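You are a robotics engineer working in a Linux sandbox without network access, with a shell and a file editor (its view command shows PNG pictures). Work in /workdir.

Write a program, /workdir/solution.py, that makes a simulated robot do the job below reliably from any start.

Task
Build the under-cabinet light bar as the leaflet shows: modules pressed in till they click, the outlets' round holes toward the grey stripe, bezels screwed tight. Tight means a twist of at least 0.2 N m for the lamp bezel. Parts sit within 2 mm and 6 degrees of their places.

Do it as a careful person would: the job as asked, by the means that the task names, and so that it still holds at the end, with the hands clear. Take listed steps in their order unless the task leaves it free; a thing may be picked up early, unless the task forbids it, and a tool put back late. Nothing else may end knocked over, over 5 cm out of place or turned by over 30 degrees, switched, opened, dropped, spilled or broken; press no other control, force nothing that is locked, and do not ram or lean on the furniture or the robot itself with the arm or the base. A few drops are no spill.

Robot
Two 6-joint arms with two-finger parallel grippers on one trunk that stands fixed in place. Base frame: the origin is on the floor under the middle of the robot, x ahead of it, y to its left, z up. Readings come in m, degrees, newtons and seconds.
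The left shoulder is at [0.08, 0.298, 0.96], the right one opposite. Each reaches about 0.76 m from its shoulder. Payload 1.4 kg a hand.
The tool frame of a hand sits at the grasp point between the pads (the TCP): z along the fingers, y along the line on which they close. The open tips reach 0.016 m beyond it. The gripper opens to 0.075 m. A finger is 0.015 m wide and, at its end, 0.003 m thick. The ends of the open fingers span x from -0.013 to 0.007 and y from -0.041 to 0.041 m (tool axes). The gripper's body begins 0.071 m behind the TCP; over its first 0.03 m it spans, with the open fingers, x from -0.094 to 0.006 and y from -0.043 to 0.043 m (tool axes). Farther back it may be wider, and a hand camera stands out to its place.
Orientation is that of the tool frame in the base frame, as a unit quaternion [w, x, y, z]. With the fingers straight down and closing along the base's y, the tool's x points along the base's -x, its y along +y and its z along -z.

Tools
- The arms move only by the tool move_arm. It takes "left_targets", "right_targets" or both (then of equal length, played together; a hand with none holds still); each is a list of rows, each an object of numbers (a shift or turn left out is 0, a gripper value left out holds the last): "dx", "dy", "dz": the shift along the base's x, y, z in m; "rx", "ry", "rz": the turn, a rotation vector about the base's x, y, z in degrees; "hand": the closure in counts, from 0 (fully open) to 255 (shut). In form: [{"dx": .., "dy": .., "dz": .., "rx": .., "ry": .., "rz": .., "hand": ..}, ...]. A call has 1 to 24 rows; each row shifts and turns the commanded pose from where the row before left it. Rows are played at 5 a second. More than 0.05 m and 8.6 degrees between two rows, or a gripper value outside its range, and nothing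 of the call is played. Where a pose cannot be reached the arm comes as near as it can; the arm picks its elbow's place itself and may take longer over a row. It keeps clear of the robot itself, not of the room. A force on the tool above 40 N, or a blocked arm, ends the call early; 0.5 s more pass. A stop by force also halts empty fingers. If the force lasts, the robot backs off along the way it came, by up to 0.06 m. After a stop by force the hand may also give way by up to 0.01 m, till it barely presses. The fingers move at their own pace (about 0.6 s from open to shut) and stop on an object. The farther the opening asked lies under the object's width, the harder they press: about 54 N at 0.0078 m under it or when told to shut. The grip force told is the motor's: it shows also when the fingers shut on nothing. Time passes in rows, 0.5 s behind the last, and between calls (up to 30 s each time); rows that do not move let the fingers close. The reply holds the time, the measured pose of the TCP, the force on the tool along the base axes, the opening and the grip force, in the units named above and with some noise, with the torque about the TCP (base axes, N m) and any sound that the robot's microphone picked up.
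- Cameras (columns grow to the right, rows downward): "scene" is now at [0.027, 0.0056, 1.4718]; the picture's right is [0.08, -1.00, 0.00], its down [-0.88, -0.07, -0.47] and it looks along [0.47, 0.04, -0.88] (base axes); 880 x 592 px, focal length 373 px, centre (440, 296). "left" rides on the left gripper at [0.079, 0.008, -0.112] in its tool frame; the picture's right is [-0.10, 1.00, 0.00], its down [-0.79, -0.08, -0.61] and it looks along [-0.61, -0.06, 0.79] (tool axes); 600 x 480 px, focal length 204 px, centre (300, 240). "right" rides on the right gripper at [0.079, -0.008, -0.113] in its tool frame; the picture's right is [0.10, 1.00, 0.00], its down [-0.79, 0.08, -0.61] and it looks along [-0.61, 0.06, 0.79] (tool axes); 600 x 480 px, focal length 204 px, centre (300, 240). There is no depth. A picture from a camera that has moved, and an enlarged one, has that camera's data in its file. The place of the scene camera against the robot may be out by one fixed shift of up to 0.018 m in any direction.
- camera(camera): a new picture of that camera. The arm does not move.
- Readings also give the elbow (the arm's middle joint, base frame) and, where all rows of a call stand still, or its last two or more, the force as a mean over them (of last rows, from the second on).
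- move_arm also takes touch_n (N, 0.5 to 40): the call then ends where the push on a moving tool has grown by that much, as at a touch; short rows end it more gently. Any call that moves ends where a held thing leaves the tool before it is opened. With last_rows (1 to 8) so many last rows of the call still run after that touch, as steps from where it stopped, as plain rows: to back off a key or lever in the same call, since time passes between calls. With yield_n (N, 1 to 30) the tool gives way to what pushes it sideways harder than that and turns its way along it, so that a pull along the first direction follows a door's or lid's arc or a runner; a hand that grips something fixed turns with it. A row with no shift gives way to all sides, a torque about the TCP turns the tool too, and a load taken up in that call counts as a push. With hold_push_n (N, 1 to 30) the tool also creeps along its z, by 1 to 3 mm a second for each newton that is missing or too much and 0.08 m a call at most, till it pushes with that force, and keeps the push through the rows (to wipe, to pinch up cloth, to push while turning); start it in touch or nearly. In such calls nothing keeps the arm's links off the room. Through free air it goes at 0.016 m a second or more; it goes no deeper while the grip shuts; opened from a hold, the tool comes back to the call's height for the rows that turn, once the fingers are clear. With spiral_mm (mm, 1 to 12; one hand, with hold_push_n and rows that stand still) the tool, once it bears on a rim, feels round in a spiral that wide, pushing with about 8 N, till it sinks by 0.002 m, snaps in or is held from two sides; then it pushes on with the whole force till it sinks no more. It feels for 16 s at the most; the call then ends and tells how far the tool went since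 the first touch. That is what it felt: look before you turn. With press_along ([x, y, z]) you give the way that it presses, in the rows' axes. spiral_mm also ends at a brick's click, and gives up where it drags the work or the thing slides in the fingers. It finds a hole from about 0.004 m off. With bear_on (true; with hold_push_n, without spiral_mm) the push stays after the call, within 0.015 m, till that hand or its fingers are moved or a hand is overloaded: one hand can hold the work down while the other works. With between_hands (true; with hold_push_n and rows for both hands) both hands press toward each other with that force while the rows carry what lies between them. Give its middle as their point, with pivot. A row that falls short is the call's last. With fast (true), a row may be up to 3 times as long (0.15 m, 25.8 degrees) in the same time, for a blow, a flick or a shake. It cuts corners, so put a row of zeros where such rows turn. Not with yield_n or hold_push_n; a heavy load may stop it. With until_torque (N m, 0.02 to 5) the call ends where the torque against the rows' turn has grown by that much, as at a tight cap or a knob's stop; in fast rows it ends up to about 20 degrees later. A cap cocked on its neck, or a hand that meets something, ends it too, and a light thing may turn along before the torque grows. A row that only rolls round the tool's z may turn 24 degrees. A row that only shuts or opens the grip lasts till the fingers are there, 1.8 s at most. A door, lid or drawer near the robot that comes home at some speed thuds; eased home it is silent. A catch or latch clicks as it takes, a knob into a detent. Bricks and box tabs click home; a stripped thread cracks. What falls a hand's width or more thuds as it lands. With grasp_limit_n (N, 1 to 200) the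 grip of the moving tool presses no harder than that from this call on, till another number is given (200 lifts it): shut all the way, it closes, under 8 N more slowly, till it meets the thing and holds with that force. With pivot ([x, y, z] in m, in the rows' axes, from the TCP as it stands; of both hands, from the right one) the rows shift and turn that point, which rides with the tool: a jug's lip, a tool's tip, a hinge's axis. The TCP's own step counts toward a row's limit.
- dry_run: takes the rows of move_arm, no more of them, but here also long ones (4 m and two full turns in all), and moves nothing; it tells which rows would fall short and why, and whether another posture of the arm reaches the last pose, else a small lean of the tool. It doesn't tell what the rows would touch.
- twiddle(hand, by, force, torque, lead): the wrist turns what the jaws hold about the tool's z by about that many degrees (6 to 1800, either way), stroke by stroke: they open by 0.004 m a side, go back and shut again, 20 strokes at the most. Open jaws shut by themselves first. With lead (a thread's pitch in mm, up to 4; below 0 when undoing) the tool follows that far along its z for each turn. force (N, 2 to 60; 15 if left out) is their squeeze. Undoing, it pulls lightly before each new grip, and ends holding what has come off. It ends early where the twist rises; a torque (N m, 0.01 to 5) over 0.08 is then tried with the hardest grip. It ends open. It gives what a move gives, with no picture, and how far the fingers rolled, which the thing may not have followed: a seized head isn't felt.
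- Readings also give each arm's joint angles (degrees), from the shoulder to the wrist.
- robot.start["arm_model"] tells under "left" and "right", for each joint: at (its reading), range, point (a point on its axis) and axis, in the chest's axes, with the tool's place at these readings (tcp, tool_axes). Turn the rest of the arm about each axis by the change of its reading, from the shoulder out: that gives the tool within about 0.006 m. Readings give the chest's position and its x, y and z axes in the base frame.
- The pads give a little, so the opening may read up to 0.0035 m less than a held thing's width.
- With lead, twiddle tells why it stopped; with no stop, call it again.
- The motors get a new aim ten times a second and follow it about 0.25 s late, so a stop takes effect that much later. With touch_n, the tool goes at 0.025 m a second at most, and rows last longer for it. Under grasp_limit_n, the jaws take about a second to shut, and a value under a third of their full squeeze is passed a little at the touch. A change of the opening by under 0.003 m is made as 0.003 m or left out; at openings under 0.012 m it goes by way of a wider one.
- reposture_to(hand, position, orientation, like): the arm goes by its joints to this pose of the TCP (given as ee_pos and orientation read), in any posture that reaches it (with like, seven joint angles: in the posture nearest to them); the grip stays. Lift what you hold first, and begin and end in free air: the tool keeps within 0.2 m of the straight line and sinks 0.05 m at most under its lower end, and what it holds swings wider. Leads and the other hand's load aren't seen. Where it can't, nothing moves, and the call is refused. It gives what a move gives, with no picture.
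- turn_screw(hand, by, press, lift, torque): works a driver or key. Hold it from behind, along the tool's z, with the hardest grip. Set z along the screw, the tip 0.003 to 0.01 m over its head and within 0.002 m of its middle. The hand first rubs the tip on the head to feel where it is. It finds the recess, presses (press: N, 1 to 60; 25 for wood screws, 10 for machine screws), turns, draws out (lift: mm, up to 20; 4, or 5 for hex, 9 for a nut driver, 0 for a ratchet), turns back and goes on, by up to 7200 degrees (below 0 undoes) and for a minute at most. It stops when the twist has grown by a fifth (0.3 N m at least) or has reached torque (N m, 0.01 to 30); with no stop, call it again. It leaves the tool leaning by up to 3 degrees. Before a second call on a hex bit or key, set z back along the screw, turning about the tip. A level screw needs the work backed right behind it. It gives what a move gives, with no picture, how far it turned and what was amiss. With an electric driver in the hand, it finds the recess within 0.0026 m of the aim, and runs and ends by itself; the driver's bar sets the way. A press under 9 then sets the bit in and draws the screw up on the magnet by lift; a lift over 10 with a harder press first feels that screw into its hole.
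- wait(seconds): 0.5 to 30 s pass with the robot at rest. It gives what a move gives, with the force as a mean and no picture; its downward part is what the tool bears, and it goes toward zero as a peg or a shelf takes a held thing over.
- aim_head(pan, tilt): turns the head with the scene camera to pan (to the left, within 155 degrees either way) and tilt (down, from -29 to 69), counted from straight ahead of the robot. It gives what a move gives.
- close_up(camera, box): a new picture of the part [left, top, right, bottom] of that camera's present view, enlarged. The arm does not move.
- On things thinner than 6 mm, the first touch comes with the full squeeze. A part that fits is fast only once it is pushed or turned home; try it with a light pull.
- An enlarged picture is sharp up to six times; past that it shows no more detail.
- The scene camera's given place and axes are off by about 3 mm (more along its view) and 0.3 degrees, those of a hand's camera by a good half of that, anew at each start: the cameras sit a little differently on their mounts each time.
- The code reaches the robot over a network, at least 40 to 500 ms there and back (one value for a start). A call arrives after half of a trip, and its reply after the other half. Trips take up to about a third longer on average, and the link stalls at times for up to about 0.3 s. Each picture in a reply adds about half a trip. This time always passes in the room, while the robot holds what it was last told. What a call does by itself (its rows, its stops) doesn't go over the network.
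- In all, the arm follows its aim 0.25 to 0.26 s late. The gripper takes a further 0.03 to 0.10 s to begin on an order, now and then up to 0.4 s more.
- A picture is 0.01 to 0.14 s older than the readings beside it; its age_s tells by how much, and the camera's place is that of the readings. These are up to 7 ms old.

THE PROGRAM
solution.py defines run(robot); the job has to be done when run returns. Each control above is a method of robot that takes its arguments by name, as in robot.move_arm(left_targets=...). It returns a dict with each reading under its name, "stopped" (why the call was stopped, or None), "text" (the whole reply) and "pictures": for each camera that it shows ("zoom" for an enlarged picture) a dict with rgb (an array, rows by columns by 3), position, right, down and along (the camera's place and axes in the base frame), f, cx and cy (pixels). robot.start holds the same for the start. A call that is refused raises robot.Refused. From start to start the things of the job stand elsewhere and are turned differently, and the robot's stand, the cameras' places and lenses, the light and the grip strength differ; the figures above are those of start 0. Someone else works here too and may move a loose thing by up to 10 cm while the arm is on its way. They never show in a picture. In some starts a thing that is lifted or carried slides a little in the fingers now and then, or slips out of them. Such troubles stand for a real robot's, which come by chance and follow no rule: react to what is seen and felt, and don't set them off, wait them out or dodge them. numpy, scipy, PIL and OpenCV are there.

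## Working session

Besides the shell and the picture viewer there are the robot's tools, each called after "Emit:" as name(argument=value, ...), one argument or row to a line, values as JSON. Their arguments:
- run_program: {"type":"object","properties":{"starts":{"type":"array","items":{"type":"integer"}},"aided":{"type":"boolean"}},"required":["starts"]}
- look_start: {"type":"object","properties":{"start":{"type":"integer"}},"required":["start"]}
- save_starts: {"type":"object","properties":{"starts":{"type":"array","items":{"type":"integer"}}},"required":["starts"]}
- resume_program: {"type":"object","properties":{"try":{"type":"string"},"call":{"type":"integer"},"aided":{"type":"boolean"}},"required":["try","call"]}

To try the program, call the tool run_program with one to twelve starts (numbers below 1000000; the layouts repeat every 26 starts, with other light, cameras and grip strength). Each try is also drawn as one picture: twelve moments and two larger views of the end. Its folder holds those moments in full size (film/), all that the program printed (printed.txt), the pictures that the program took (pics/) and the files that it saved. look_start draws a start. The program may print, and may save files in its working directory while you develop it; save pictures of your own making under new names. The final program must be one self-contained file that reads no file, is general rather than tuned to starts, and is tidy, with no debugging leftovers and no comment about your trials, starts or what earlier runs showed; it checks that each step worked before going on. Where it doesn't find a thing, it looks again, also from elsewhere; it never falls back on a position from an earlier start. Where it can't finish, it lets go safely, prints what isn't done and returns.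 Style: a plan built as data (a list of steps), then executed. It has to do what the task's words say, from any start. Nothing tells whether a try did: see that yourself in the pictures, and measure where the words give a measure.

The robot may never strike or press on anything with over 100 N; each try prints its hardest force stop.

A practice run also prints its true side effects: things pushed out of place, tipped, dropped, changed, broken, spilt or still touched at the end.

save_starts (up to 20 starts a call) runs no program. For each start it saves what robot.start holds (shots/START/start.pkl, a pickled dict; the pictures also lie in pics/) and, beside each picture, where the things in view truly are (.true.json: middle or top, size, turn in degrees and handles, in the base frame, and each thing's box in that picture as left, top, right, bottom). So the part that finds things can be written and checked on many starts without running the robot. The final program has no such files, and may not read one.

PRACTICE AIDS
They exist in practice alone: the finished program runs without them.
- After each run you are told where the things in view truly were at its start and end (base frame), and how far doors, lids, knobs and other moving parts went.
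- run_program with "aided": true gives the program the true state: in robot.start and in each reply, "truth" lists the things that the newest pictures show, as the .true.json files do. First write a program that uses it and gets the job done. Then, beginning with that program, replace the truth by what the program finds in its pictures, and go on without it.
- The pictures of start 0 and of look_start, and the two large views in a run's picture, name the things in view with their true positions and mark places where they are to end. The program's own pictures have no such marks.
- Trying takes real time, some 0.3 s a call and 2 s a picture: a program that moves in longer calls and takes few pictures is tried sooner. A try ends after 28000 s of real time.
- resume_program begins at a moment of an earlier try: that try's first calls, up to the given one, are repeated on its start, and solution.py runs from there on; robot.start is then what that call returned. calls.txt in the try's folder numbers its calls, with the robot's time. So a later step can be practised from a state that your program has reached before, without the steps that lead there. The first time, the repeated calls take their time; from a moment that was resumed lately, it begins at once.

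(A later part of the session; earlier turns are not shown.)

```bash
cd /workdir && cat src/e_arm.py src/f_survey.py
```

```text
# ---------------------------------------------------------------- arms

FRICTION = np.array([0.36, 1.4, 0.7, 0.68, 0.66, 0.58])
STIFFNESS = np.array([80, 80, 80, 10, 10, 10]) * DEG
PARK_JOINTS = {"left": np.array([55.0, 10, 90, 75, 0, 0]), "right": np.array([-55.0, 10, 90, 75, 0, 0])}
LEAST_BEND = 18.0
OPEN = 75 * MM
DOWN = np.array([0, 0, -1.0])


class Trouble(Exception):
    """Something didn't go as it should."""


def read_pose(reply, side):
    w, x, y, z = reply[side + "_orientation"]
    return frame(reply[side + "_ee_pos"], Rotation.from_quat([x, y, z, w]).as_matrix())


def counts(gap):
    return float(np.clip(255 * (1 - gap / OPEN), 0, 255))


class Arm:
    """Moves one arm to true poses, leading each joint by its friction."""

    def __init__(self, robot, tracker, side):
        self.robot, self.tracker, self.side = robot, tracker, side
        self.q = joints(side, read_pose(robot.start, side))
        self.aim, self.lag = self.q.copy(), np.zeros(6)
        self.friction = FRICTION.copy()
        self.doubt = np.array([np.diag([0.5, (0.3 * friction) ** 2]) for friction in FRICTION])
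        self.reply, self.gap, self.clicks = robot.start, robot.start[side + "_finger_gap"], 0
        model, eye = robot.start["arm_model"][side], Picture(side, robot.start["pictures"][side])
        chest = frame(robot.start["chest position"], np.array(robot.start["chest axes"]).T)
        u, _, vt = np.linalg.svd(np.array(model["tool_axes"]).T)
        tracker.mounts[side] = inverse(chest @ frame(model["tcp"], u @ vt)) @ eye.read

    def pose(self):
        return self.tracker.tool(self.side, self.q, self.lag)

    def view(self):
        """A stand-in for a picture taken now, to tell where things would show."""
        return View(self.side, (self.q, self.lag, self.gap))

    def wanted(self, pose):
        """The joint readings at which the tool truly has this pose."""
        true = joints(self.side, pose, LEAST_BEND)
        return true - self.tracker.offsets(self.side, true, self.lag)

    def note(self, reply):
        q = joints(self.side, read_pose(reply, self.side))
        self.tracker.arm_moved(self.side, np.maximum(abs(q - self.q) - 0.1, 0))
        self.q, self.reply, self.gap = q, reply, reply[self.side + "_finger_gap"]
        self.clicks += bool(re.search(r"heard:.*(snap|click)", reply["text"]))
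        if reply["stopped"]:
            self.restart()

    def restart(self):
        """After a stop the robot aims at where the tool is."""
        self.aim = self.q.copy()
        self.doubt[:, 0, 0] += 2

    def line(self, pose, start=None, step=25 * MM):
        """Joint readings along a straight way."""
        start = self.pose() if start is None else start
        shift, spin = pose[:3, 3] - start[:3, 3], rotvec(pose[:3, :3] @ start[:3, :3].T)
        n = max(1, math.ceil(norm(shift) / step), math.ceil(norm(spin) / (5 * DEG)))
        return [self.wanted(frame(start[:3, 3] + shift * k / n, rot(spin * k / n) @ start[:3, :3]))
                for k in range(1, n + 1)]

    def sweep(self, goal, start=None, pace=1.0):
        """Joint readings along a way on which all joints turn evenly."""
        start = self.q if start is None else start
        n = 1
        while True:
            path = [start + (goal - start) * k / n for k in range(n + 1)]
            longest = max(self._steps(a, b) for a, b in zip(path, path[1:])) / pace
            if longest <= 1:
                return path[1:]
            n = math.ceil(n * longest)

    def _steps(self, a, b):
        distance, angle = apart(forward(self.side, a), forward(self.side, b))
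        return max(distance / 0.045, angle / 8)

    def strain(self, q, point, force):
        """How far the soft joints' aim must lie beyond them for a point of the tool to push so."""
        return jacobian(self.side, q, point)[:3].T @ force / STIFFNESS

    def rows(self, path, point=(0, 0, 0), force=(0, 0, 0)):
        """Rows for a way of joint readings; the commanded pose is taken to follow them."""
        rows, last = [], self.q
        for q in path:
            moving = np.clip(abs(q - last) / 0.15, 0, 1)
            self.lag = self.lag + moving * (np.sign(q - last) - self.lag)
            rows += self.rows_to(q + self.lag * self.friction + (self.strain(q, point, force) if any(force) else 0))
            last = q
        return rows

    def rows_to(self, aim):
        rows = []
        for q in self.sweep(aim, self.aim):
            a, b = forward(self.side, self.aim), forward(self.side, q)
            values = np.r_[b[:3, 3] - a[:3, 3], rotvec(b[:3, :3] @ a[:3, :3].T) / DEG]
            rows.append(dict(zip(("dx", "dy", "dz", "rx", "ry", "rz"), map(float, values))))
            self.aim = q.copy()
        return rows

    def play(self, rows, may_stop=False, **options):
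        """Plays rows and tells whether all of them ran."""
        for first in range(0, len(rows), 24):
            self.note(self.robot.move_arm(**{self.side + "_targets": rows[first:first + 24]}, **options))
            if self.reply["stopped"] and may_stop:
                return False
            if self.reply["stopped"]:
                raise Trouble(f"the {self.side} arm was stopped: {self.reply['stopped']}")
        return True

    def follow(self, path, rest=3):
        """Goes a way through free air."""
        start = self.q
        before = (self.q, self.aim, self.lag)  #D
        self.play(self.rows(path) + [{}] * rest)
        moves(self, before, path, rest)  #D
        if rest > 1:
            self.learn(start, path[-1])

    def learn(self, start, goal):
        """Where the joints came to rest tells of their true aim and their friction."""
        error = self.q - goal
        if apart(forward(self.side, self.q), forward(self.side, goal))[0] > 0.03:
            self.restart()
            raise Trouble(f"the {self.side} arm didn't get where it was sent")
        self.doubt[:, 0, 0] += 0.02 + np.minimum(abs(self.q - start) / 120, 0.4)
        self.doubt[:, 1, 1] += (0.03 * FRICTION) ** 2
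        sliding = ((self.q - start) * self.lag > 0.3) | (error * self.lag < -0.15)
        for k in np.flatnonzero(sliding & (abs(self.lag) > 0.9)):
            slope = np.array([1, -self.lag[k]])
            gain = self.doubt[k] @ slope / (slope @ self.doubt[k] @ slope + 0.1)
            self.doubt[k] -= np.outer(gain, slope @ self.doubt[k])
            self.aim[k], self.friction[k] = (self.aim[k], self.friction[k]) + gain * np.clip(error[k], -2, 2)
        self.friction = np.clip(self.friction, 0.3 * FRICTION, 2 * FRICTION)

    def go(self, pose, step=25 * MM, rest=3):
        self.follow(self.line(pose, step=step), rest)

    def rise(self, height, step=10 * MM):
        self.go(raised(self.pose(), height), step, rest=2)

    def bear(self, keys, point, rest=1, **options):
        """Goes through pairs of a pose and the force with which a point of the tool is to push there."""
        rows = []
        self.lag[1] = 1
        for pose, force in keys:
            q = self.wanted(pose)
            rows += self.rows_to(q + self.lag * self.friction * (1, 1, 1, 0, 0, 0) + self.strain(q, point, force))
        return self.play(rows + [{}] * rest, **options)

    def firm_push(self, pose, point, force):
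        """The straightest push with this downward force that the soft joints can give, if there is one."""
        q, away = self.wanted(pose), outward(self.side, pose)
        for slant in np.arange(0, 0.46, 0.05):
            push = force * (DOWN + slant * away)
            distance, angle = apart(forward(self.side, q), forward(self.side, q + self.strain(q, point, push)))
            if distance < 0.122 and angle < 18:
                return push
        return None

    def relax(self):
        """Stops pushing, and stays."""
        self.play(self.rows_to(self.q + np.clip(self.aim - self.q, -0.5 * self.friction, 0.5 * self.friction)) + [{}])

    def spread(self, gap):
        if abs(gap - self.gap) > 1.5 * MM:
            self.play([{"hand": counts(gap)}])

    def shut(self, force):
        self.play([{"hand": 255}, {}], grasp_limit_n=force)

    def picture(self, around=None, radius=None):
        """The hand camera's whole view, or an enlarged one round a point in the camera's axes."""
        if around is None:
            data = self.robot.camera(camera=self.side)["pictures"][self.side]
        else:
            whole = self.robot.start["pictures"][self.side]
            size = np.array(np.shape(whole["rgb"])[1::-1])
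            middle = np.array([whole["cx"], whole["cy"]]) + whole["f"] * around[:2] / around[2]
            half = size / size[1] * np.clip(whole["f"] * radius / around[2], size[1] / 12, size[1] / 2.2)
            middle = np.clip(middle, half + 0.01, size - half - 0.01)
            data = enlarge(self.robot, self.side, middle - half, middle + half)
        picture = Picture(self.side, data)
        q = joints(self.side, picture.read @ inverse(self.tracker.mounts[self.side]))
        picture.hand = (q, self.lag.copy(), self.gap)
        return picture


def enlarge(robot, camera, low, high):
    return robot.close_up(camera=camera, box=[float(v) for v in (*low, *high)])["pictures"]["zoom"]


def move_both(left, right, left_path, right_path):
    starts = left.q, right.q
    rows = [left.rows(left_path), right.rows(right_path)]
    count = max(map(len, rows)) + 3
    rows = [own + [{}] * (count - len(own)) for own in rows]
    for first in range(0, count, 24):
        reply = left.robot.move_arm(left_targets=rows[0][first:first + 24], right_targets=rows[1][first:first + 24])
        left.note(reply)
        right.note(reply)
        if reply["stopped"]:
            raise Trouble(f"the arms were stopped: {reply['stopped']}")
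    left.learn(starts[0], left_path[-1])
    right.learn(starts[1], right_path[-1])
# ---------------------------------------------------------------- the table seen from the head

AREA_X, AREA_Y = (0.16, 0.86), (-0.60, 0.60)
MAP_SCALE = 1400
OUTLINES = [("lens", 10.05, 180, ("lamp", "reflector", "lens")), ("bezel", 39, 180, ("bezel",)),
            ("outlet", 32.05, 7.5, ("outlet",)), ("cover", 29.9, 5, ("cover",))]
LEAST_MATCH = {"lamp": 0.55, "reflector": 0.38, "lens": 0.65, "bezel": 0.47, "outlet": 0.42, "cover": 0.45}
HALF_TURN = upright(0, 0, 0, 180)


class Part:
    """A loose part. Its form is its kind when it is upright, else the way in which it has fallen.

    It is checked once that form is certain. An outlet's or a cover's yaw may be out by a half turn till it is sure.
    """

    def __init__(self, form, pose, facing=1.0, checked=False):
        self.kind = FALLS[form].kind if form in FALLS else form
        self.form, self.pose, self.checked, self.belief, self.set_downs = form, pose, checked, 0.0, 0
        self.weigh(facing)

    @property
    def sure(self):
        return self.checked and self.belief > 0.3

    @property
    def standing(self):
        return self.form == self.kind and self.pose[2, 3] < TABLE_Z + 1.5 * MM and lean_of(self.pose) < 2

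    @property
    def middle(self):
        return apply(self.pose, SHAPES[self.form].middle)

    def near(self, other, distance):
        return norm((self.middle - other.middle)[:2]) < distance

    def weigh(self, facing):
        """Adds what a picture tells of the way it faces. Tells whether the pose stays."""
        belief = self.belief + facing
        self.pose, self.belief = self.pose if belief >= 0 else self.pose @ HALF_TURN, min(abs(belief), 1.5)
        return belief >= 0


def overhead(pictures, camera_pose):
    """The head's pictures joined into one that looks straight down from the same eye."""
    eye, axes = camera_pose[:3, 3], np.array([[0.0, -1, 0], [-1, 0, 0], [0, 0, -1]])
    f, centre = MAP_SCALE * (eye[2] - TABLE_Z), MAP_SCALE * np.array([AREA_Y[1] - eye[1], AREA_X[1] - eye[0]])
    size = tuple(int(MAP_SCALE * np.ptp(span)) for span in (AREA_Y, AREA_X))
    rgb = np.zeros((size[1], size[0], 3), np.uint8)

    def lens(focal, middle):
        return np.array([[focal, 0, middle[0] - 0.5], [0, focal, middle[1] - 0.5], [0, 0, 1]])

    for picture in pictures:
        warp = lens(picture.f, picture.centre) @ camera_pose[:3, :3].T @ axes @ np.linalg.inv(lens(f, centre))
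        cv2.warpPerspective(picture.rgb, warp, size, rgb, cv2.INTER_LINEAR | cv2.WARP_INVERSE_MAP,
                            cv2.BORDER_TRANSPARENT)
    return Picture("map", {"rgb": rgb, "f": f, "cx": centre[0], "cy": centre[1], "position": eye,
                           "right": axes[:, 0], "down": axes[:, 1], "along": axes[:, 2]})


def search_outline(view, samples, height, yaws, count):
    """The best upright poses anywhere on the table for level edges at one height."""
    field = cv2.resize(cv2.GaussianBlur(view.field(), (0, 0), 1.0), None, fx=0.5, fy=0.5,
                       interpolation=cv2.INTER_AREA)
    eye = view.read[:3, 3]
    scale = view.f / (eye[2] - height) / 2
    scores = []
    for yaw in yaws:
        points, tangents = ((samples[:, k:k + 3] @ turn(2, yaw).T)[:, 1::-1] * -1 for k in (0, 3))
        pixels = np.rint(points * scale).astype(int)
        half = abs(pixels).max(0)
        template = np.zeros((2 * half[1] + 1, 2 * half[0] + 1, 4), np.float32)
        code = edge_code(np.c_[tangents[:, 1], -tangents[:, 0]], samples[:, 9]) / len(samples)
        np.add.at(template, tuple((pixels + half).T[::-1]), code)
        padded = cv2.copyMakeBorder(field, half[1], half[1], half[0], half[0], cv2.BORDER_CONSTANT)
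        scores.append(cv2.matchTemplate(padded, template, cv2.TM_CCORR))
    scores = np.array(scores)
    best = scores.max(0)
    found = []
    for row, column in peaks(best, count, 15):
        y, x = eye[1::-1] - (np.array([column, row]) + 0.5 - view.centre / 2) / scale
        found.append((best[row, column], x, y, yaws[scores[:, row, column].argmax()]))
    return found


def slide(view, edges, pose, span):
    """The pose moved along its y to where the edges (camera axes) suit the picture best."""
    steps = np.arange(-span, span + 1)[:, None] * MM * pose[:3, 1]
    return shifted(pose, steps[shift_scores(view, edges, steps @ view.read[:3, :3]).argmax()])


def find_bar(view, built, about=0.0):
    """The housing's pose, turned about so: found by its level edges, and lengthwise by those that run across."""
    level = built.samples[(abs(built.samples[:, 2]) < 7 * MM) & (built.samples[:, 9] != 0)]
    yaw = search_outline(view, level, BAR_Z, about + np.arange(-36, 37, 3), 1)[0][3]
    _, x, y, yaw = search_outline(view, level, BAR_Z, yaw + np.arange(-2, 2.1), 1)[0]
    pose = upright(x, y, BAR_Z, yaw)
    seen = inverse(view.read) @ pose
    edges = visible_edges(view, built, seen)
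    return slide(view, edges[abs(edges[:, 3:6] @ seen[:3, 1]) < 0.7], pose, 0 if built is BAR else 80)


def match_shape(view, shape, x, y, yaws, span, blockers, step=1):
    """Score and pose of the best fit of a whole shape that lies on the table with its middle near a place."""
    back, origin = inverse(view.read), frame(shape.middle * (-1, -1, 0))
    steps = np.arange(-span, span + 0.1, step) * MM
    shifts = np.array([(a, b, 0) for a in steps for b in steps])
    best = (0.0, None)
    for yaw in yaws:
        pose = upright(x, y, TABLE_Z, yaw) @ origin
        edges = visible_edges(view, shape, back @ pose, blockers)
        if len(edges) > 40:
            scores = shift_scores(view, edges, shifts @ back[:3, :3].T)
            if scores.max() > best[0]:
                best = (float(scores.max()), shifted(pose, shifts[scores.argmax()]))
    return best


def match_forms(view, kind, x, y, span, blockers):
    """Score and best fit for each way in which such a part can lie near a place."""
    for form in [kind] + [name for name, fall in FALLS.items() if fall.kind == kind]:
        shape = WHOLE.get(form, SHAPES[form])
        even = kind in ROUND and abs(shape.rest[2, 2]) > 0.99
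        _, pose = match_shape(view, shape, x, y, [180] if even else np.arange(0, 360, 7.5), span, blockers, 1.5)
        if pose is not None:
            yaws = [180] if even else yaw_of(pose) + np.arange(-6, 7, 2)
            score, pose = match_shape(view, shape, *apply(pose, shape.middle)[:2], yaws, 2, blockers, 0.5)
            yield score, Part(form, pose, 0)


def colours(picture, pose, points):
    """Colours at points (mm) of a thing whose pose is given in the camera's axes."""
    return picture.sample(picture.project(apply(pose, np.array(points, float) * MM))[None])[0]


def ring(radius, z):
    return [(radius * math.cos(a), radius * math.sin(a), z) for a in np.arange(12) * np.pi / 6]


def patch(x, y, z, count=5):
    return list(itertools.product(*(np.linspace(np.min(v), np.max(v), count if np.ptp(v) else 1) for v in (x, y, z))))


def tint(rgb, table):
    """Brightness, warmth and greenness of colours against the table's."""
    red, green, blue = np.moveaxis(np.log(np.asarray(rgb, np.float32) + 4) - np.log(table + 4), -1, 0)
    return (red + green + blue) / 3, red - blue, green - (red + blue) / 2


def colour_fits(kind, shade):
    """Whether a thing's colours, given by shade for points on it, suit this kind."""
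    def grey(points, darkest):
        light, warmth, green = np.median(shade(points), 1)
        return light > darkest and warmth < -0.2 and abs(green) < 0.12

    if kind == "bezel":
        return np.median(shade(ring(8, 39))[0]) < np.median(shade(ring(21, 39))[0]) - 0.6
    if kind == "cover":
        return grey(patch((-35, 35), (-3, 3), 30), -0.8)
    if kind == "outlet":
        return grey(patch((-17, 17), (-12, 12), 32, 2) + patch(0, (-14, 14), 32, 2), -1.2)
    z = 18 if kind == "lamp" else 12
    light, _, green = shade(patch((-9, 9), (-9, 9), z, 9))
    yellow = np.percentile(green, 92) - np.percentile(green, 10) > 0.1 and np.median(light) > 0
    even = np.ptp(np.percentile(np.r_[light, shade(ring(14, 11))[0]], (8, 92))) < 0.25 and np.median(light) > 0.1
    if kind == "lamp":
        return yellow and grey(ring(15, 15.6), -0.2)
    if kind == "lens":
        return even and not yellow and grey(ring(14, 11), 0.1)
    return not even and not yellow and np.median(shade(ring(17.8, 10.9))[1]) < -0.1


def module_kind(shade, eye):
    """Which module it is; eye is the camera's place in the module's axes."""
    if np.median(shade(patch((-9, 9), (-6, 6), 35))[2]) < -0.12:
        return "switch"
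    if abs(eye[0]) > abs(eye[1]):
        side = patch(math.copysign(21, eye[0]), (-12, 12), 26.5)
    else:
        side = patch((-15, 15), math.copysign(17.5, eye[1]), 26.5)
    light = np.median(shade(side)[0]) + np.median(shade(patch((-17, 17), (-12, 12), 32, 2))[0])
    return "outlet" if light > 0.48 else "usb"


def facing(kind, picture, pose):
    """Above 0 if an outlet's hole or a cover's slot is where its shape has it, below 0 if opposite."""
    if kind == "outlet":
        ahead, behind = (np.sort(colours(picture, pose, patch((6.5 * s, 10 * s), (-1.5, 1.5), 32)).mean(1))[12]
                         for s in (1, -1))
        return float((behind - ahead) / (max(ahead, behind) + 5))
    if kind == "cover":
        eye = unit(inverse(pose)[:3, 3] - (0, 0, 15 * MM))
        left, middle, right = (np.log(colours(picture, pose, patch(x, math.copysign(7.75, eye[1]), (3, 19))) + 6)
                               for x in ((-30, -17), (-8, 8), (17, 30)))
        contrast = np.percentile(abs(middle - (left + right) / 2).max(1), 65)
        slot = np.clip((contrast - 0.13) * 10, -1, 1) * np.clip(abs(eye[1]) * 6 - 0.8, 0, 1)
        return float(-np.sign(eye[1]) * slot * (1 if slot > 0 else np.clip(abs(unit(eye[:2])[1]) * 4 - 2.2, 0, 1)))
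    return 1.0


def yaw_by_stripe(view, bar):
    """The housing's yaw at which its x points away from the grey stripe."""
    yaw = wrap(yaw_of(bar), 180)
    seen = inverse(view.read) @ upright(*bar[:3, 3], yaw)
    side = [np.median(colours(view, seen, patch(-40, (-200, 200), z, 40))) for z in range(-22, -7)]
    return yaw if min(side) < 0.8 * np.median(side) else yaw + 180


def table_colour(view, bar):
    seen = inverse(view.read) @ frame(bar[:3, 3])
    for depth in (-60, 250):
        found = colours(view, seen, patch((-300, depth), (-BAR_END, BAR_END), -33, 20))
        if found.any(1).mean() > 0.5:
            break
    return np.median(found[found.any(1)], 0)


def find_parts(view, bar):
    """Every upright part on the table, the clearest first."""
    back, table = inverse(view.read), table_colour(view, bar)
    blockers = [(BAR, back @ bar, 1 * MM)]
    found = []
    for outline, height, step, kinds in OUTLINES:
        samples = SHAPES[outline].samples
        top = samples[(abs(samples[:, 2] - height * MM) < 0.2 * MM) & (samples[:, 5] == 0)]
        places = search_outline(view, top, TABLE_Z + height * MM, np.arange(0, 180, step), 30)
        for (score, x, y, yaw), kind in itertools.product(places, kinds):
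            if score < 0.3 or (abs(apply(inverse(bar), (x, y, 0))[:2]) < (45 * MM, (BAR_END + 16) * MM)).all():
                continue
            yaws = [0] if kind in ROUND else yaw + step * np.array([-0.35, 0, 0.35])
            score, pose = match_shape(view, SHAPES[kind], x, y, yaws, 5 if kind == "lamp" else 3, blockers)

            def shade(points):
                return np.array(tint(colours(view, back @ pose, points), table))

            if score > LEAST_MATCH[kind] and colour_fits(kind, shade):
                name = module_kind(shade, inverse(back @ pose)[:3, 3]) if kind == "outlet" else kind
                if name == "usb" and abs(facing("outlet", view, back @ pose)) > 0.5:
                    name = "outlet"
                found.append((score, Part(name, pose, facing(name, view, back @ pose))))
    parts = []
    for _, part in sorted(found, key=lambda entry: -entry[0]):
        if not any(part.near(other, 33 * MM) for other in parts):
            parts.append(part)
    return parts


def blank(image, view, shape, pose, border):
    """Wipes a thing's outline, and so many pixels round it, off an image that matches the view."""
    outline = cv2.convexHull(view.project(apply(inverse(view.read) @ pose, shape.corners)).astype(np.int32))
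    cv2.fillConvexPoly(image, outline, 0)
    cv2.polylines(image, [outline], True, 0, 2 * border)


def find_strays(view, kind, things, expected):
    """Parts of a kind, lying in any way, that would account for edges off the known things; the likeliest first."""
    free = np.ones(view.rgb.shape[:2], np.float32)
    for shape, pose in things:
        blank(free, view, shape, pose, 14 if np.ptp(shape.corners) > 0.2 else 4)
    view, eye, found = view.masked(free), view.read[:3, 3], []
    busy = cv2.GaussianBlur((view.field()[..., :2] ** 2).sum(2), (0, 0), 20)
    blockers = [(shape, inverse(view.read) @ pose, 1 * MM) for shape, pose in things[:1]]
    pixels = np.indices(busy.shape) - view.centre[::-1, None, None]
    x, y = eye[:2, None, None] - pixels * (eye[2] - TABLE_Z - 12 * MM) / view.f
    nearness = 1 / (1 + ((x - expected[0]) ** 2 + (y - expected[1]) ** 2) / 0.4 ** 2)
    for spot in map(tuple, peaks(busy * nearness ** 3, 5, 31)):
        options = list(match_forms(view, kind, x[spot], y[spot], 15, blockers))
        log("  stray?", "%d %d busy %.3f" % (x[spot] * 1000, y[spot] * 1000, busy[spot]), *["%s %.2f" % (p.form[len(kind):], s) for s, p in options])  #D
        score, part = max(options, key=lambda option: option[0], default=(0, None))
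        found.append((score * nearness[spot], part))
    return [part for score, part in sorted(found, key=lambda option: -option[0]) if score > 0.3]


def find_clutter(view, bar, parts):
    """Heights of the coloured things that lie on the table, over the overhead picture's pixels."""
    coloured = abs(tint(cv2.GaussianBlur(view.image, (0, 0), 2), table_colour(view, bar))[2]) > 0.1
    coloured[:, ndimage.binary_dilation(coloured.mean(0) > 0.5, iterations=8)] = False
    coloured = cv2.morphologyEx(coloured.astype(np.uint8), cv2.MORPH_OPEN, np.ones((5, 5), np.uint8))
    for part in parts:
        blank(coloured, view, SHAPES[part.form], part.pose, 12)
    return coloured * np.float32(0.016)


def find_leaflet(view, bar):
    """The pose of the leaflet's foot: the nearest long straight edge behind the housing."""
    level = LEAFLET.samples[:, 2] == 0
    lines = [line for line in search_outline(view, LEAFLET.samples[level], TABLE_Z, np.arange(-6, 6.1, 0.5), 60)
             if line[1] > bar[0, 3] + 0.1]
    _, x, y, yaw = min((line for line in lines if line[0] > 0.75 * lines[0][0]), key=lambda line: line[1],
                       default=(0, AREA_X[1], 0, 0))
    foot, sides = upright(x, y, TABLE_Z, yaw), LEAFLET.samples[~level]
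    seen = inverse(view.read) @ foot
    edges = np.c_[apply(seen, sides[:, :3]), sides[:, 3:6] @ seen[:3, :3].T, sides[:, [9, 11]]]
    return slide(view, edges, foot, 200)
```

```bash
cd /workdir && cat src/g_planner.py src/h_bench.py
```

```text
# ---------------------------------------------------------------- choosing grasps

GRID = 2 * MM
GRID_CORNER, GRID_SIZE = np.array([-0.1, -0.8]), (520, 800)
PLATFORM_X, PLATFORM_Z = 0.17, 0.905
TIP, PAD = np.array([7, 0, 15.5]) * MM, np.array([0.5, 0, 9]) * MM
PINCH_HEIGHT = {"lamp": 9, "reflector": 3.5, "lens": 5, "bezel": 22, "outlet": 24, "usb": 24, "switch": 24,
                "cover": 20, **{form: SHAPES[form].pinch / MM - 9 for form in FALLS}}
LOWEST_PINCH = {"lamp": 6, **dict.fromkeys(MODULES, 20.5)}
OPENING = {"lamp": 54, "reflector": 54, "lens": 54, "bezel": 72, "outlet": 56, "usb": 56, "switch": 56, "cover": 36,
           **{form: min(72, np.ptp(SHAPES[form].corners[:, 1]) / MM + 20) for form in FALLS}}
ONE_WAY = ("cover", *FALLS)
SYMMETRY = {"lamp": 36, "reflector": 36, "lens": 36, "bezel": 36, "outlet": 1, "usb": 2, "switch": 2, "cover": 1}
TILTS = np.arange(-12, 61, 3.0)
LEAN = 7.0
NOWHERE, DETOUR = 1000.0, 7.0

# In mm over its seat, a part enters at height, comes to rest at floor and counts as in from inside on.
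# It is tipped about an edge at reach from its middle, and dipped in so far back.
Entry = collections.namedtuple("Entry", "height floor inside reach back")
ENTRIES = {"cover": Entry(24, 12, 16, -20, 3.5), "lamp": Entry(5.8, 0, 5, 19, 3.5),
           "reflector": Entry(4.1, 0, 2.4, -9, 2.5), "lens": Entry(5, 0, 5.5, 0, 0), "bezel": Entry(36, 6, 8.5, 0, 0),
           **dict.fromkeys(MODULES, Entry(21.2, 0, 4, 22, 5))}
Step = collections.namedtuple("Step", "name kind seat place secure base", defaults=[None])
Grasp = collections.namedtuple("Grasp", "cost side opening heading tilt bank")


def finger_points(gap):
    half = gap / MM / 2
    outline = [(7.2, 15.5, 2.8), (1, 15.5, 2.8), (-6, 15.5, 2.8), (7.4, 8, 4.3), (-11, 8, 4.3), (7.5, -2, 6),
               (-19, -2, 6), (7.6, -12, 8), (-26, -12, 8), (8, -26, 14), (-36, -26, 14), (8, -42, 21), (-48, -42, 21),
               (8.5, -60, 29), (-60, -60, 29)]
    return np.array([(x, side * (half + y), z) for side in (-1, 1) for x, z, thick in outline
                     for y in (0, thick)]) * MM


def body_points(side):
    """The gripper's body, the camera and its boom in the tool frame."""
    view, up = np.array([-0.61, 0, 0.79]), np.array([0.79, 0, 0.61])
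    camera = np.array([79, 8 if side == "left" else -8, -112]) - 12 * view
    cube = [camera + a * view + b * up + (0, c, 0) for a, b, c in itertools.product((-13, 0, 13), repeat=3)]
    boom = np.linspace(camera + 6 * up, (0, 0, -150), 6)
    body = list(itertools.product((-94, -45, 9), (-48, -24, 0, 24, 48), (-71, -101)))
    return np.vstack([cube, boom, body]) * MM


def reach_cost(side, poses):
    q, spare = solve(side, poses[:, :3, :3], poses[:, :3, 3])
    slack = np.minimum(q - JOINT_LOW, JOINT_HIGH - q)[:, [0, 1, 3, 4, 5]].min(1)
    return (NOWHERE * ((spare < 7 * MM) | (slack < 7)) + np.interp(spare / MM, (7, 10, 16, 26), (7, 2.5, 0.8, 0))
            + np.clip(1 - slack / 25, 0, 1) * 2 + (q[:, 5] / 100) ** 2)


class Room:
    """The height of everything on the table, to keep the hands off it."""

    def __init__(self, clutter, things, shunned=()):
        x, y = GRID_CORNER[:, None, None] + GRID * np.indices(GRID_SIZE)
        pixels = np.dstack([AREA_Y[1] - y, AREA_X[1] - x]).astype(np.float32) * MAP_SCALE
        self.top = cv2.remap(clutter, pixels, None, cv2.INTER_NEAREST, borderMode=cv2.BORDER_REPLICATE)
        self.top += np.float32(TABLE_Z)
        self.top[x < PLATFORM_X] = PLATFORM_Z
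        hulls = [apply(pose, hull) for shape, pose in things for hull in shape.hulls]
        for hull in sorted(hulls, key=lambda corners: corners[:, 2].max()):
            outline = cv2.convexHull(np.rint(16 * (hull[:, 1::-1] - GRID_CORNER[::-1]) / GRID).astype(np.int32))
            cv2.fillConvexPoly(self.top, outline, float(hull[:, 2].max()), shift=4)
        self.shunned, self._widened = shunned, {}

    def height(self, points, margin):
        """The greatest height within the margin (mm) round each point."""
        if margin not in self._widened:
            disc = cv2.getStructuringElement(cv2.MORPH_ELLIPSE, (2 * round(margin * MM / GRID) + 1,) * 2)
            self._widened[margin] = cv2.dilate(self.top, disc)
        cells = np.clip(np.rint((points[..., :2] - GRID_CORNER) / GRID).astype(int), 0, np.array(GRID_SIZE) - 1)
        return self._widened[margin][cells[..., 0], cells[..., 1]]

    def headroom(self, poses, points, margin):
        """For each tool pose, how far the lowest of its points stays above things."""
        world = points @ poses[:, :3, :3].transpose(0, 2, 1) + poses[:, None, :3, 3]
        return (world[..., 2] - self.height(world, margin)).min(1)

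    def cost(self, side, poses, gap):
        """How awkward tool poses are: by reach, joint limits, nearness to things, and earlier trouble there."""
        cost = reach_cost(side, poses)
        within = cost < NOWHERE
        poses, fingers, body = poses[within], finger_points(gap), body_points(side)
        tight = self.headroom(poses, body, 6) / MM
        near = NOWHERE * ((tight < 2) | (self.headroom(poses, fingers, 0) < 1 * MM))
        near += np.clip(1 - tight / 15, 0, 1) * 4 + np.clip(1 - self.headroom(poses, body, 20) / 0.02, 0, 1) * 1.5
        for margin, price in ((2, 3), (4, 1), (8, 0.5)):
            near += price * (self.headroom(poses, fingers, margin) < 0)
        for pose in self.shunned:
            alike = np.einsum("nij,ij->n", poses[:, :3, :3], pose[:3, :3]) > 1 + 2 * math.cos(15 * DEG)
            near += 2 * (alike & (abs(poses[:, :3, 3] - pose[:3, 3]) < (0.03, 0.03, 0.08)).all(1))
        cost[within] += near
        return cost

    def open_spots(self, bar, count):
        """Places before the housing with the most bare table round them."""
        room = ndimage.distance_transform_edt(self.top < TABLE_Z + 1 * MM) * GRID
        x, y = GRID_CORNER[:, None, None] + GRID * np.indices(GRID_SIZE)
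        worth = np.minimum(room, 0.075) - 0.08 * np.hypot(x - 0.39, y)
        worth[(x < 0.29) | (x > bar[0, 3]) | (abs(y - bar[1, 3]) > 0.26) | (room < 0.036)] = -1
        spots = []
        while len(spots) < count and worth.max() > -1:
            best = np.unravel_index(worth.argmax(), worth.shape)
            spots.append((x[best], y[best], room[best]))
            worth[np.hypot(x - x[best], y - y[best]) < 0.035] = -1
        return spots


def tipped(pivot, toward, angle):
    """The motion that tips things about a point so that their side in that direction goes down."""
    rotation = rot(np.cross((0, 0, 1), toward) * angle * DEG)
    return frame(pivot - rotation @ pivot, rotation)


def width_of(form, heading):
    """A part's width between fingers whose heading is given in the part's axes."""
    return np.ptp(SHAPES[form].corners[:, int(abs(wrap(heading, 180)) < 45 or form in ONE_WAY)]) - 1.4 * MM * ("bezel" in form)


def skew_of(form, heading):
    """By how much the fingers are turned against a part's faces."""
    return 0 * heading if form in ROUND else wrap(heading, 180 if form in ONE_WAY else 90)


def grasp_pose(form, heading, tilt, bank=0.0):
    """The tool's pose in a part's axes."""
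    rotation = attitude(heading, tilt, bank)
    if form in FALLS:
        return frame((0, 0, SHAPES[form].pinch) - rotation @ PAD, rotation)
    short = 7 * np.clip(1 - tilt / 45, 0.1, 1)
    height = PINCH_HEIGHT[form] + (0.3 * max(0, tilt - 35) if form == "bezel" else 0)
    return frame(turn(2, heading) @ (-short * MM, 0, height * MM) - rotation @ TIP, rotation)


@functools.lru_cache(None)
def square_grasps(form):
    """Headings, tilts and tool poses of the grasps that leave a part as it stands."""
    step = 10 if form in ROUND else 180 if form in ONE_WAY else 90
    tilts = np.arange(-48, 61, 2.0) if form in FALLS else TILTS
    angles = np.array(list(itertools.product(np.arange(0.0, 360, step), tilts)))
    return angles, np.array([grasp_pose(form, *pair) for pair in angles])


@functools.lru_cache(None)
def skewed_grasps(form):
    """Grasps that reach farther but twist or tilt the part, with what that costs."""
    steepest = {"cover": 35, "reflector": 10, "lens": 10}.get(form, 15)
    angles = np.array([(heading, tilt, bank) for heading in np.arange(0, 360, 7.5) for tilt in TILTS[TILTS > 15]
                       for bank in np.linspace(-steepest, steepest, 11) if abs(skew_of(form, heading)) < 55])
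    poses = np.array([grasp_pose(form, *three) for three in angles])
    fingers = finger_points(OPENING[form] * MM if form in ROUND else OPEN)
    fingers = np.vstack([fingers, (fingers[:-2] + fingers[2:])[fingers[:-2, 1] * fingers[2:, 1] > 0] / 2])
    up = np.array([turn(2, heading) @ turn(0, bank)[:, 2] for heading, _, bank in angles])
    points = fingers @ poses[:, :3, :3].transpose(0, 2, 1) + poses[:, None, :3, 3]
    depth = np.max([SHAPES[form].depth(points + back * MM * up[:, None]).max(1) for back in (0, 8, 16, 24)], 0)
    twist, tilt = (35, 14) if form == "cover" else (22, 7)
    price = 1 + (skew_of(form, angles[:, 0]) / twist) ** 2 + (angles[:, 2] / tilt) ** 2
    free = depth < -3 * MM
    return angles[free], poses[free], (price + np.clip(depth / MM + 6, 0, None))[free]


def mount_costs(room, side, step, bar, poses):
    """How awkward it is to fit a step's part with the tool at these poses in the part's axes."""
    seat = raised(bar @ step.seat, 13 * MM if step.kind == "cover" else 0)
    width = 42 * MM if step.kind in MODULES else width_of(step.kind, 0)
    cost = room.cost(side, seat @ poses, width + (0 if step.kind in MODULES else 6 * MM))
    entry = ENTRIES[step.kind]
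    hover = raised(bar @ step.seat, (entry.height + 10) * MM)
    hover = tipped(hover[:3, 3], outward(side, seat), LEAN * np.sign(entry.reach)) @ hover
    cost = np.maximum(cost, reach_cost(side, hover @ poses))
    tilt = np.arccos(-poses[:, 2, 2].clip(-1, 1)) / DEG
    return cost + ((tilt - 12) / 18) ** 2 + NOWHERE * (tilt > 46)


def turn_costs(room, side, form, bar, poses):
    """Places to set a fallen part down turned, with their costs for each tool pose in the part's axes."""
    shape, tipping = SHAPES[form], frame(rotation=turn(1, -FALLS[form].angle))
    corners = apply(tipping, shape.corners)
    landing = shifted(tipping, -np.r_[apply(tipping, shape.middle)[:2], corners[:, 2].min()])
    places = np.array([upright(x, y, TABLE_Z, yaw) @ landing
                       for x, y, _ in room.open_spots(bar, 8) for yaw in range(0, 360, 15)]).reshape(-1, 4, 4)
    costs = np.full((len(places), len(poses)), NOWHERE)
    for k in np.flatnonzero((landing @ poses)[:, 2, 2] < -0.4):
        costs[:, k] = room.cost(side, places @ poses[k], OPENING[form] * MM)
    for margin, price in ((6, NOWHERE), (20, 2)):
        costs += price * (room.headroom(places, shape.corners, margin) < -1 * MM)[:, None]
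    return costs, places


def onward_costs(room, step, form, bar):
    """For each arm and square grasp, the cost of turning a fallen part, or of fitting an upright one."""
    _, poses = square_grasps(form)
    if form in FALLS:
        return {side: turn_costs(room, side, form, bar, poses)[0].min(0, initial=NOWHERE) for side in SIDES}
    folds = SYMMETRY[form]
    return {side: np.tile(mount_costs(room, side, step, bar, poses).reshape(folds, -1).min(0), folds)
            for side in SIDES}


def choose_grasp(room, form, pose, onward):
    """The best grasp of a part; onward gives what would follow each square grasp, if not a detour."""
    angles, poses = square_grasps(form)
    openings = [(OPENING[form] * MM, 0), ((OPENING[form] - 7) * MM, 2.5)]
    found, easiest, detour = [], NOWHERE, DETOUR * (3 if form in FALLS else 1)
    for side, (opening, narrow) in itertools.product(SIDES, openings):
        cost = room.cost(side, pose @ poses, opening) + narrow
        easiest = min(easiest, cost.min())
        cost += np.minimum(onward[side], detour + (angles[:, 1] / 30) ** 2)
        found.append(Grasp(cost.min(), side, opening, *angles[cost.argmin()], 0.0))
    if easiest > 4:
        angles, poses, price = skewed_grasps(form)
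        for side, (opening, narrow) in itertools.product(SIDES, openings if form in ROUND else [(OPEN, 0)]):
            cost = room.cost(side, pose @ poses, opening) + narrow + price + detour + (angles[:, 1] / 30) ** 2
            found.append(Grasp(cost.min(), side, opening, *angles[cost.argmin()]))
    return min(found)


def choose_spot(room, bar, side, form, held, onward):
    """Where and how turned to set a held part down, so that it can be taken up and fitted."""
    _, poses = square_grasps(form)
    usable = {arm: onward[arm] < NOWHERE for arm in SIDES}
    yaws = np.arange(0, 360, 10)
    best = (3 * NOWHERE, None)
    for x, y, free in room.open_spots(bar, 14):
        places = np.array([upright(x, y, TABLE_Z, yaw) for yaw in yaws])
        cost = room.cost(side, places @ inverse(held), OPENING[form] * MM) * 1.0
        cost += np.clip((0.065 if form == "cover" else 0.05) - free, 0, 1) * 150
        corners = SHAPES[form].corners
        cost += 2 * NOWHERE * (room.headroom(places, corners, 6) < -1 * MM)
        again = None
        for k in np.argsort(cost):
            if cost[k] >= best[0]:
                break
            if again is None or form not in ROUND:
                again = min((room.cost(arm, places[k] @ poses[usable[arm]], OPENING[form] * MM)
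                             + onward[arm][usable[arm]]).min(initial=40) for arm in SIDES)
            if cost[k] + again < best[0]:
                best = (cost[k] + again, places[k])
    return best


def choose_drag(room, form, pose):
    """Cost, arm, pose of the shut fingers on a far part's top, and the shift that brings the part nearer."""
    corners = SHAPES[form].corners
    radius = np.ptp(corners[corners[:, 2] > height_of(form) - 0.1 * MM, :2], axis=0).min() / 2
    options = []
    for side, beyond in itertools.product(SIDES, (1.2, 0.8, 0.4, 0)):
        away = outward(side, pose)
        rotations = [attitude(heading_of(away) + turned, tilt, bank) for turned in range(-60, 61, 6)
                     for tilt in range(24, 61, 4) for bank in range(-66, 67, 6)]
        touch = pose[:3, 3] + beyond * radius * away + (0, 0, height_of(form))
        poses = np.array([frame(touch - rotation @ TIP, rotation) for rotation in rotations])
        costs = room.cost(side, poses, 0) + 6 * (1.2 - beyond)
        for turned, length in itertools.product((0, -25, 25, -50, 50), (0.035, 0.02)):
            shift = turn(2, turned) @ away * -length
            places = np.array([shifted(pose, shift * share) for share in (0.5, 1)])
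            blocked = room.headroom(places, corners, 8).min() < -1 * MM
            cost = room.cost(side, shifted(poses[costs.argmin()], shift)[None], 0)[0] + NOWHERE * blocked
            options.append((costs.min() + cost + abs(turned) / 10 - 200 * length, side, poses[costs.argmin()], shift))
    return min(options, key=lambda option: option[0])


def choose_stroke(room, side, kind, place, opening):
    """Headings, clockwise, and the tilt for the longest easy stroke round a part."""
    headings = heading_of(outward(side, place)) - yaw_of(place) + np.arange(90, -91, -6)
    options = []
    for tilt in np.arange(0, 43, 3):
        poses = np.array([place @ grasp_pose(kind, heading, tilt) for heading in headings])
        costs = room.cost(side, poses, opening)
        for count in range(5, 19):
            worst = np.lib.stride_tricks.sliding_window_view(costs, count).max(1)
            first = worst.argmin()
            options.append((worst[first] + 70 / count + (tilt / 25) ** 2, tilt, first, count))
    _, tilt, first, count = min(options)
    return headings[first:first + count], tilt
# ---------------------------------------------------------------- keeping track of the table

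CALIBRATION_VIEWS = [(0.45, 0.16, 0.88, -10, 15), (0.56, 0.16, 0.88, -20, 38), (0.50, 0.18, 0.87, 40, 15),
                     (0.47, 0.20, 0.87, -85, 20), (0.36, 0.17, 0.87, -30, 25), (0.46, 0.16, 0.86, -20, 0)]
HIGH_VIEWS = [(0.42, 0.2, 0.9, -15, 0), (0.52, 0.2, 0.95, -15, 18)]
HEAD_AIMS = [(0, 56), (10, 50), (-10, 62)]
TILES = list(itertools.product([(0.5, 0.84), (0.18, 0.53)], [(0.15, 0.58), (-0.2, 0.2), (-0.58, -0.15)]))
NUDGED = (1.5, 1.5, 0.3)
FOUND, CLEAR, HOUSING_FOUND = 0.42, 0.62, 0.56
CLEARANCE, UNSEEN = 28 * MM, 25 * MM


def mirrored(side, x, y, z, heading, tilt):
    """A tool pose that is given for the left arm, for either arm."""
    sign = 1 if side == "left" else -1
    return frame((x, y * sign, z), attitude(heading * sign, tilt))


class Bench:
    """Knows what lies where, and moves the hands about above it."""

    def __init__(self, robot):
        self.robot, self.tracker = robot, Tracker()
        self.arms = {side: Arm(robot, self.tracker, side) for side in SIDES}
        self.arm, self.calibrated = self.arms[SIDES[0]], False
        self.needed, self.parts, self.missed = collections.Counter(), [], []
        self.clutter, self.leaflet, self.mishaps = None, None, []

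    def things(self, without=None):
        loose = [(SHAPES[part.form], part.pose) for part in self.parts if part is not without]
        return [(self.tracker.built, self.tracker.bar()), (LEAFLET, self.leaflet), *loose]

    def room(self, without=None, more=()):
        return Room(self.clutter, [*self.things(without), *more], self.mishaps)

    def calibrate(self):
        """Finds the housing and uses it to learn the arms' and cameras' errors."""
        tracker, arms = self.tracker, list(self.arms.values())
        move_both(*arms, *(arm.sweep(PARK_JOINTS[arm.side]) for arm in arms))
        for pan, tilt in HEAD_AIMS:
            self.robot.aim_head(pan=pan, tilt=tilt)
            picture = self.head_picture()
            tracker.place_bar(find_bar(overhead([picture], picture.read), BAR), (30, 30, 5))
            if tracker.fit([picture], "bar", 6) >= 0.5:
                break
        else:
            raise Trouble("the housing isn't to be seen")
        fitted = collections.Counter()
        for view in CALIBRATION_VIEWS:
            move_both(*arms, *(arm.sweep(arm.wanted(mirrored(arm.side, *view))) for arm in arms))
            for arm in arms:
                span, rolls = [(40, np.arange(-8, 9, 2)), (25, np.arange(-6, 7, 2)), (20, (0,)), (10, (0,))][
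                    min(3, fitted[arm.side])]
                fitted[arm.side] += tracker.fit([arm.picture()], "bar", span, rolls, least=0.6) >= 0.6
        move_both(*arms, *(arm.sweep(PARK_JOINTS[arm.side]) for arm in arms))
        log("calibrated", dict(fitted), tracker.state[BAR_STATE], tracker.state[SCENE_STATE])  #D
        if min(fitted[side] for side in SIDES) < 3:
            tracker.reset()
            raise Trouble("the hand cameras don't make out the housing")
        self.calibrated = True

    def head_picture(self):
        return Picture("scene", self.robot.camera(camera="scene")["pictures"]["scene"])

    def head_view(self):
        """The table as the head sees it, in detail. The housing's place is brought up to date."""
        tracker, whole = self.tracker, self.head_picture()
        pictures, eye = [whole], tracker.camera(whole)
        for xs, ys in TILES:
            corners = whole.project(apply(inverse(eye), list(itertools.product(xs, ys, (TABLE_Z, BAR_Z)))))
            low, high = (np.clip(corner, 0, whole.size).round() for corner in (corners.min(0), corners.max(0)))
            pictures.append(Picture("scene", enlarge(self.robot, "scene", low, high)))
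        view, fresh = overhead(pictures, eye), tracker.twin()
        fresh.place_bar(find_bar(view, tracker.built, round(yaw_of(tracker.bar()))), (8, 8, 1.5))
        tracker.loosen(BAR_STATE, (3, 3, 0.7))
        shares = fresh.fit(pictures, "bar", 14), tracker.fit(pictures, "bar", 14)
        log("head: bar %.2f %.2f" % shares, fresh.state[BAR_STATE], tracker.state[BAR_STATE])  #D
        if shares[0] > shares[1] + 0.03:
            tracker.state, tracker.cov = fresh.state, fresh.cov
        if tracker.built is BAR:
            tracker.state[BAR_STATE][2] = yaw_by_stripe(view, tracker.bar())
        return view

    def hand_views(self):
        """Stretches of the table as the hand cameras see them from high up."""
        for view, side in itertools.product(HIGH_VIEWS, SIDES):
            arm = self.call_up(side)
            self.travel(arm, mirrored(side, *view))
            whole = arm.picture()
            self.tracker.fit([whole], "bar", 14, least=0.7)
            boxes = [(whole.size * (left, 0), whole.size * (left + 0.5, 0.5)) for left in (0.05, 0.45)]
            yield overhead([Picture(side, enlarge(self.robot, side, *box)) for box in boxes], self.tracker.camera(whole))

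    def misses(self, part):
        """How often such a part was sought in vain at this place."""
        return sum(other.kind == part.kind and other.near(part, 12 * MM) for other in self.missed)

    def lacking(self):
        return self.needed - collections.Counter(part.kind for part in self.parts if self.misses(part) < 2)

    def note_parts(self, found):
        """Adds the new ones among the parts found, as far as they are needed."""
        known = self.parts + [part for part in found if not any(part.near(other, 28 * MM) for other in self.parts)]
        known.sort(key=lambda part: (self.misses(part), not part.checked))
        self.parts = [part for kind, count in self.needed.items()
                      for part in [other for other in known if other.kind == kind][:count]]
        log("survey", len(found), *["%s(%d,%d)%s" % (p.form, *p.pose[:2, 3] * 1000, "" if p.sure else "?" if p.checked else "!") for p in self.parts])  #D

    def note_strays(self, view):
        """Seeks what is still lacking as having fallen, near where the last trouble was."""
        self.parts = [part for part in self.parts if self.misses(part) < 2]
        for kind in self.lacking():
            strays = find_strays(view, kind, self.things(), (self.mishaps or [self.tracker.bar()])[-1][:2, 3])
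            self.note_parts([part for part in strays if self.misses(part) < 2][:1])

    def survey(self):
        """Looks for all parts that are still to be fitted: with the head, and if need be with the hands."""
        for arm in self.arms.values():
            self.park(arm)
        self.tracker.forget()
        view = self.head_view()
        bar = self.tracker.bar()
        found = find_parts(view, bar)
        for part in found:
            part.checked = self.clutter is None or any(old.checked and old.near(part, 6 * MM) for old in self.parts)
        self.parts, self.leaflet = [part for part in self.parts if not part.standing], find_leaflet(view, bar)
        self.note_parts(found)
        self.note_strays(view)
        self.clutter = find_clutter(view, bar, found + self.parts)
        keep(view.rgb, "survey")  #D
        views = self.hand_views()
        while self.lacking() and (view := next(views, None)):
            keep(view.rgb, "survey")  #D
            self.note_parts(find_parts(view, self.tracker.bar()))
            self.note_strays(view)

    def travel(self, arm, goal):
        """Goes up as far as is needed to clear things, across, and straight down to the goal."""
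        tracker, room, start = self.tracker, self.room(), arm.pose()
        if norm((goal - start)[:2, 3]) > 60 * MM:
            room.top = room.top.clip(TABLE_Z + UNSEEN)
        points, loaded = [finger_points(arm.gap), body_points(arm.side)], tracker.holder == arm.side
        if loaded:
            points += [apply(tracker.part(), hull) for hull in tracker.shape.hulls]
        for level in np.arange(min(start[2, 3], goal[2, 3], 0.96), 0.97, 0.012):
            ends = raised(start, max(0, level - start[2, 3])), raised(goal, max(8 * MM, level - goal[2, 3]))
            way = np.linspace(*(joints(arm.side, pose, LEAST_BEND) for pose in ends), 60)
            if room.headroom(np.array([forward(arm.side, q) for q in way]), np.vstack(points), 12).min() > CLEARANCE:
                break
        if level > start[2, 3] + 2 * MM:
            arm.go(ends[0], 15 * MM, rest=2)
        arm.follow(arm.sweep(arm.wanted(ends[1]), arm.wanted(ends[0]), pace=0.5 if loaded else 0.8), rest=2)
        arm.follow(arm.line(goal, ends[1], 10 * MM))

    def park(self, arm):
        if abs(arm.q - PARK_JOINTS[arm.side]).max() > 8:
            self.travel(arm, forward(arm.side, PARK_JOINTS[arm.side]))

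    def call_up(self, side):
        """One arm, with the other one out of its way."""
        self.park(self.arms[SIDES[side == SIDES[0]]])
        self.arm = self.arms[side]
        return self.arm

    def look(self, arm, span, wide=False, rolls=(0,)):
        """Fits the followed part, and in a wide look the housing too.

        Returns the enlarged picture and the shares of the part's and the housing's edges that were found.
        """
        tracker, housing = self.tracker, 0.0
        pictures = [arm.picture()] if wide else []
        corners = tracker.shape.corners
        middle = apply(tracker.seen(arm.view(), "part"), corners.mean(0))
        pictures.append(arm.picture(middle, 0.05 if wide else np.ptp(corners, axis=0).max() / 2 + (10 + span) * MM))
        if wide:
            housing = tracker.fit(pictures, "bar", 8, least=0.7)
        if 0.05 < housing < 0.7:
            tracker.loosen(BAR_STATE, (4, 4, 1))
            housing = tracker.fit(pictures, "bar", 22, (-4, -2, 0, 2, 4), least=HOUSING_FOUND)
        share = tracker.fit(pictures[-1:], "part", span, rolls, least=FOUND)
        shown(tracker, pictures, share, housing, wide)  #D
        return pictures[-1], share, housing

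    def viewpoints(self, place, axis=None):
        """Arms and poses that show a place from several sides; an axis is one to look along."""
        room, options = self.room(), []
        for side, back in itertools.product(SIDES, (0.0, 0.05, 0.1)):
            away = outward(side, place)
            angles = list(itertools.product(heading_of(away) + np.arange(-75, 76, 15), (5, 20, 35)))
            poses = np.array([frame(place[:3, 3] - back * away + (0, 0, 0.09), attitude(*pair)) for pair in angles])
            rays = unit(place[:3, 3] - (poses @ self.tracker.mounts[side])[:, :3, 3])
            costs = room.cost(side, poses, OPEN) + 20 * back - (0 if axis is None else 8 * abs(rays @ axis))
            options += [(cost, side, pose, ray) for cost, pose, ray in zip(costs, poses, rays) if cost < 20]
        options.sort(key=lambda option: option[0])
        while options:
            _, side, pose, ray = options[0]
            yield side, pose
            options = [option for option in options if option[3] @ ray < 0.9]
```

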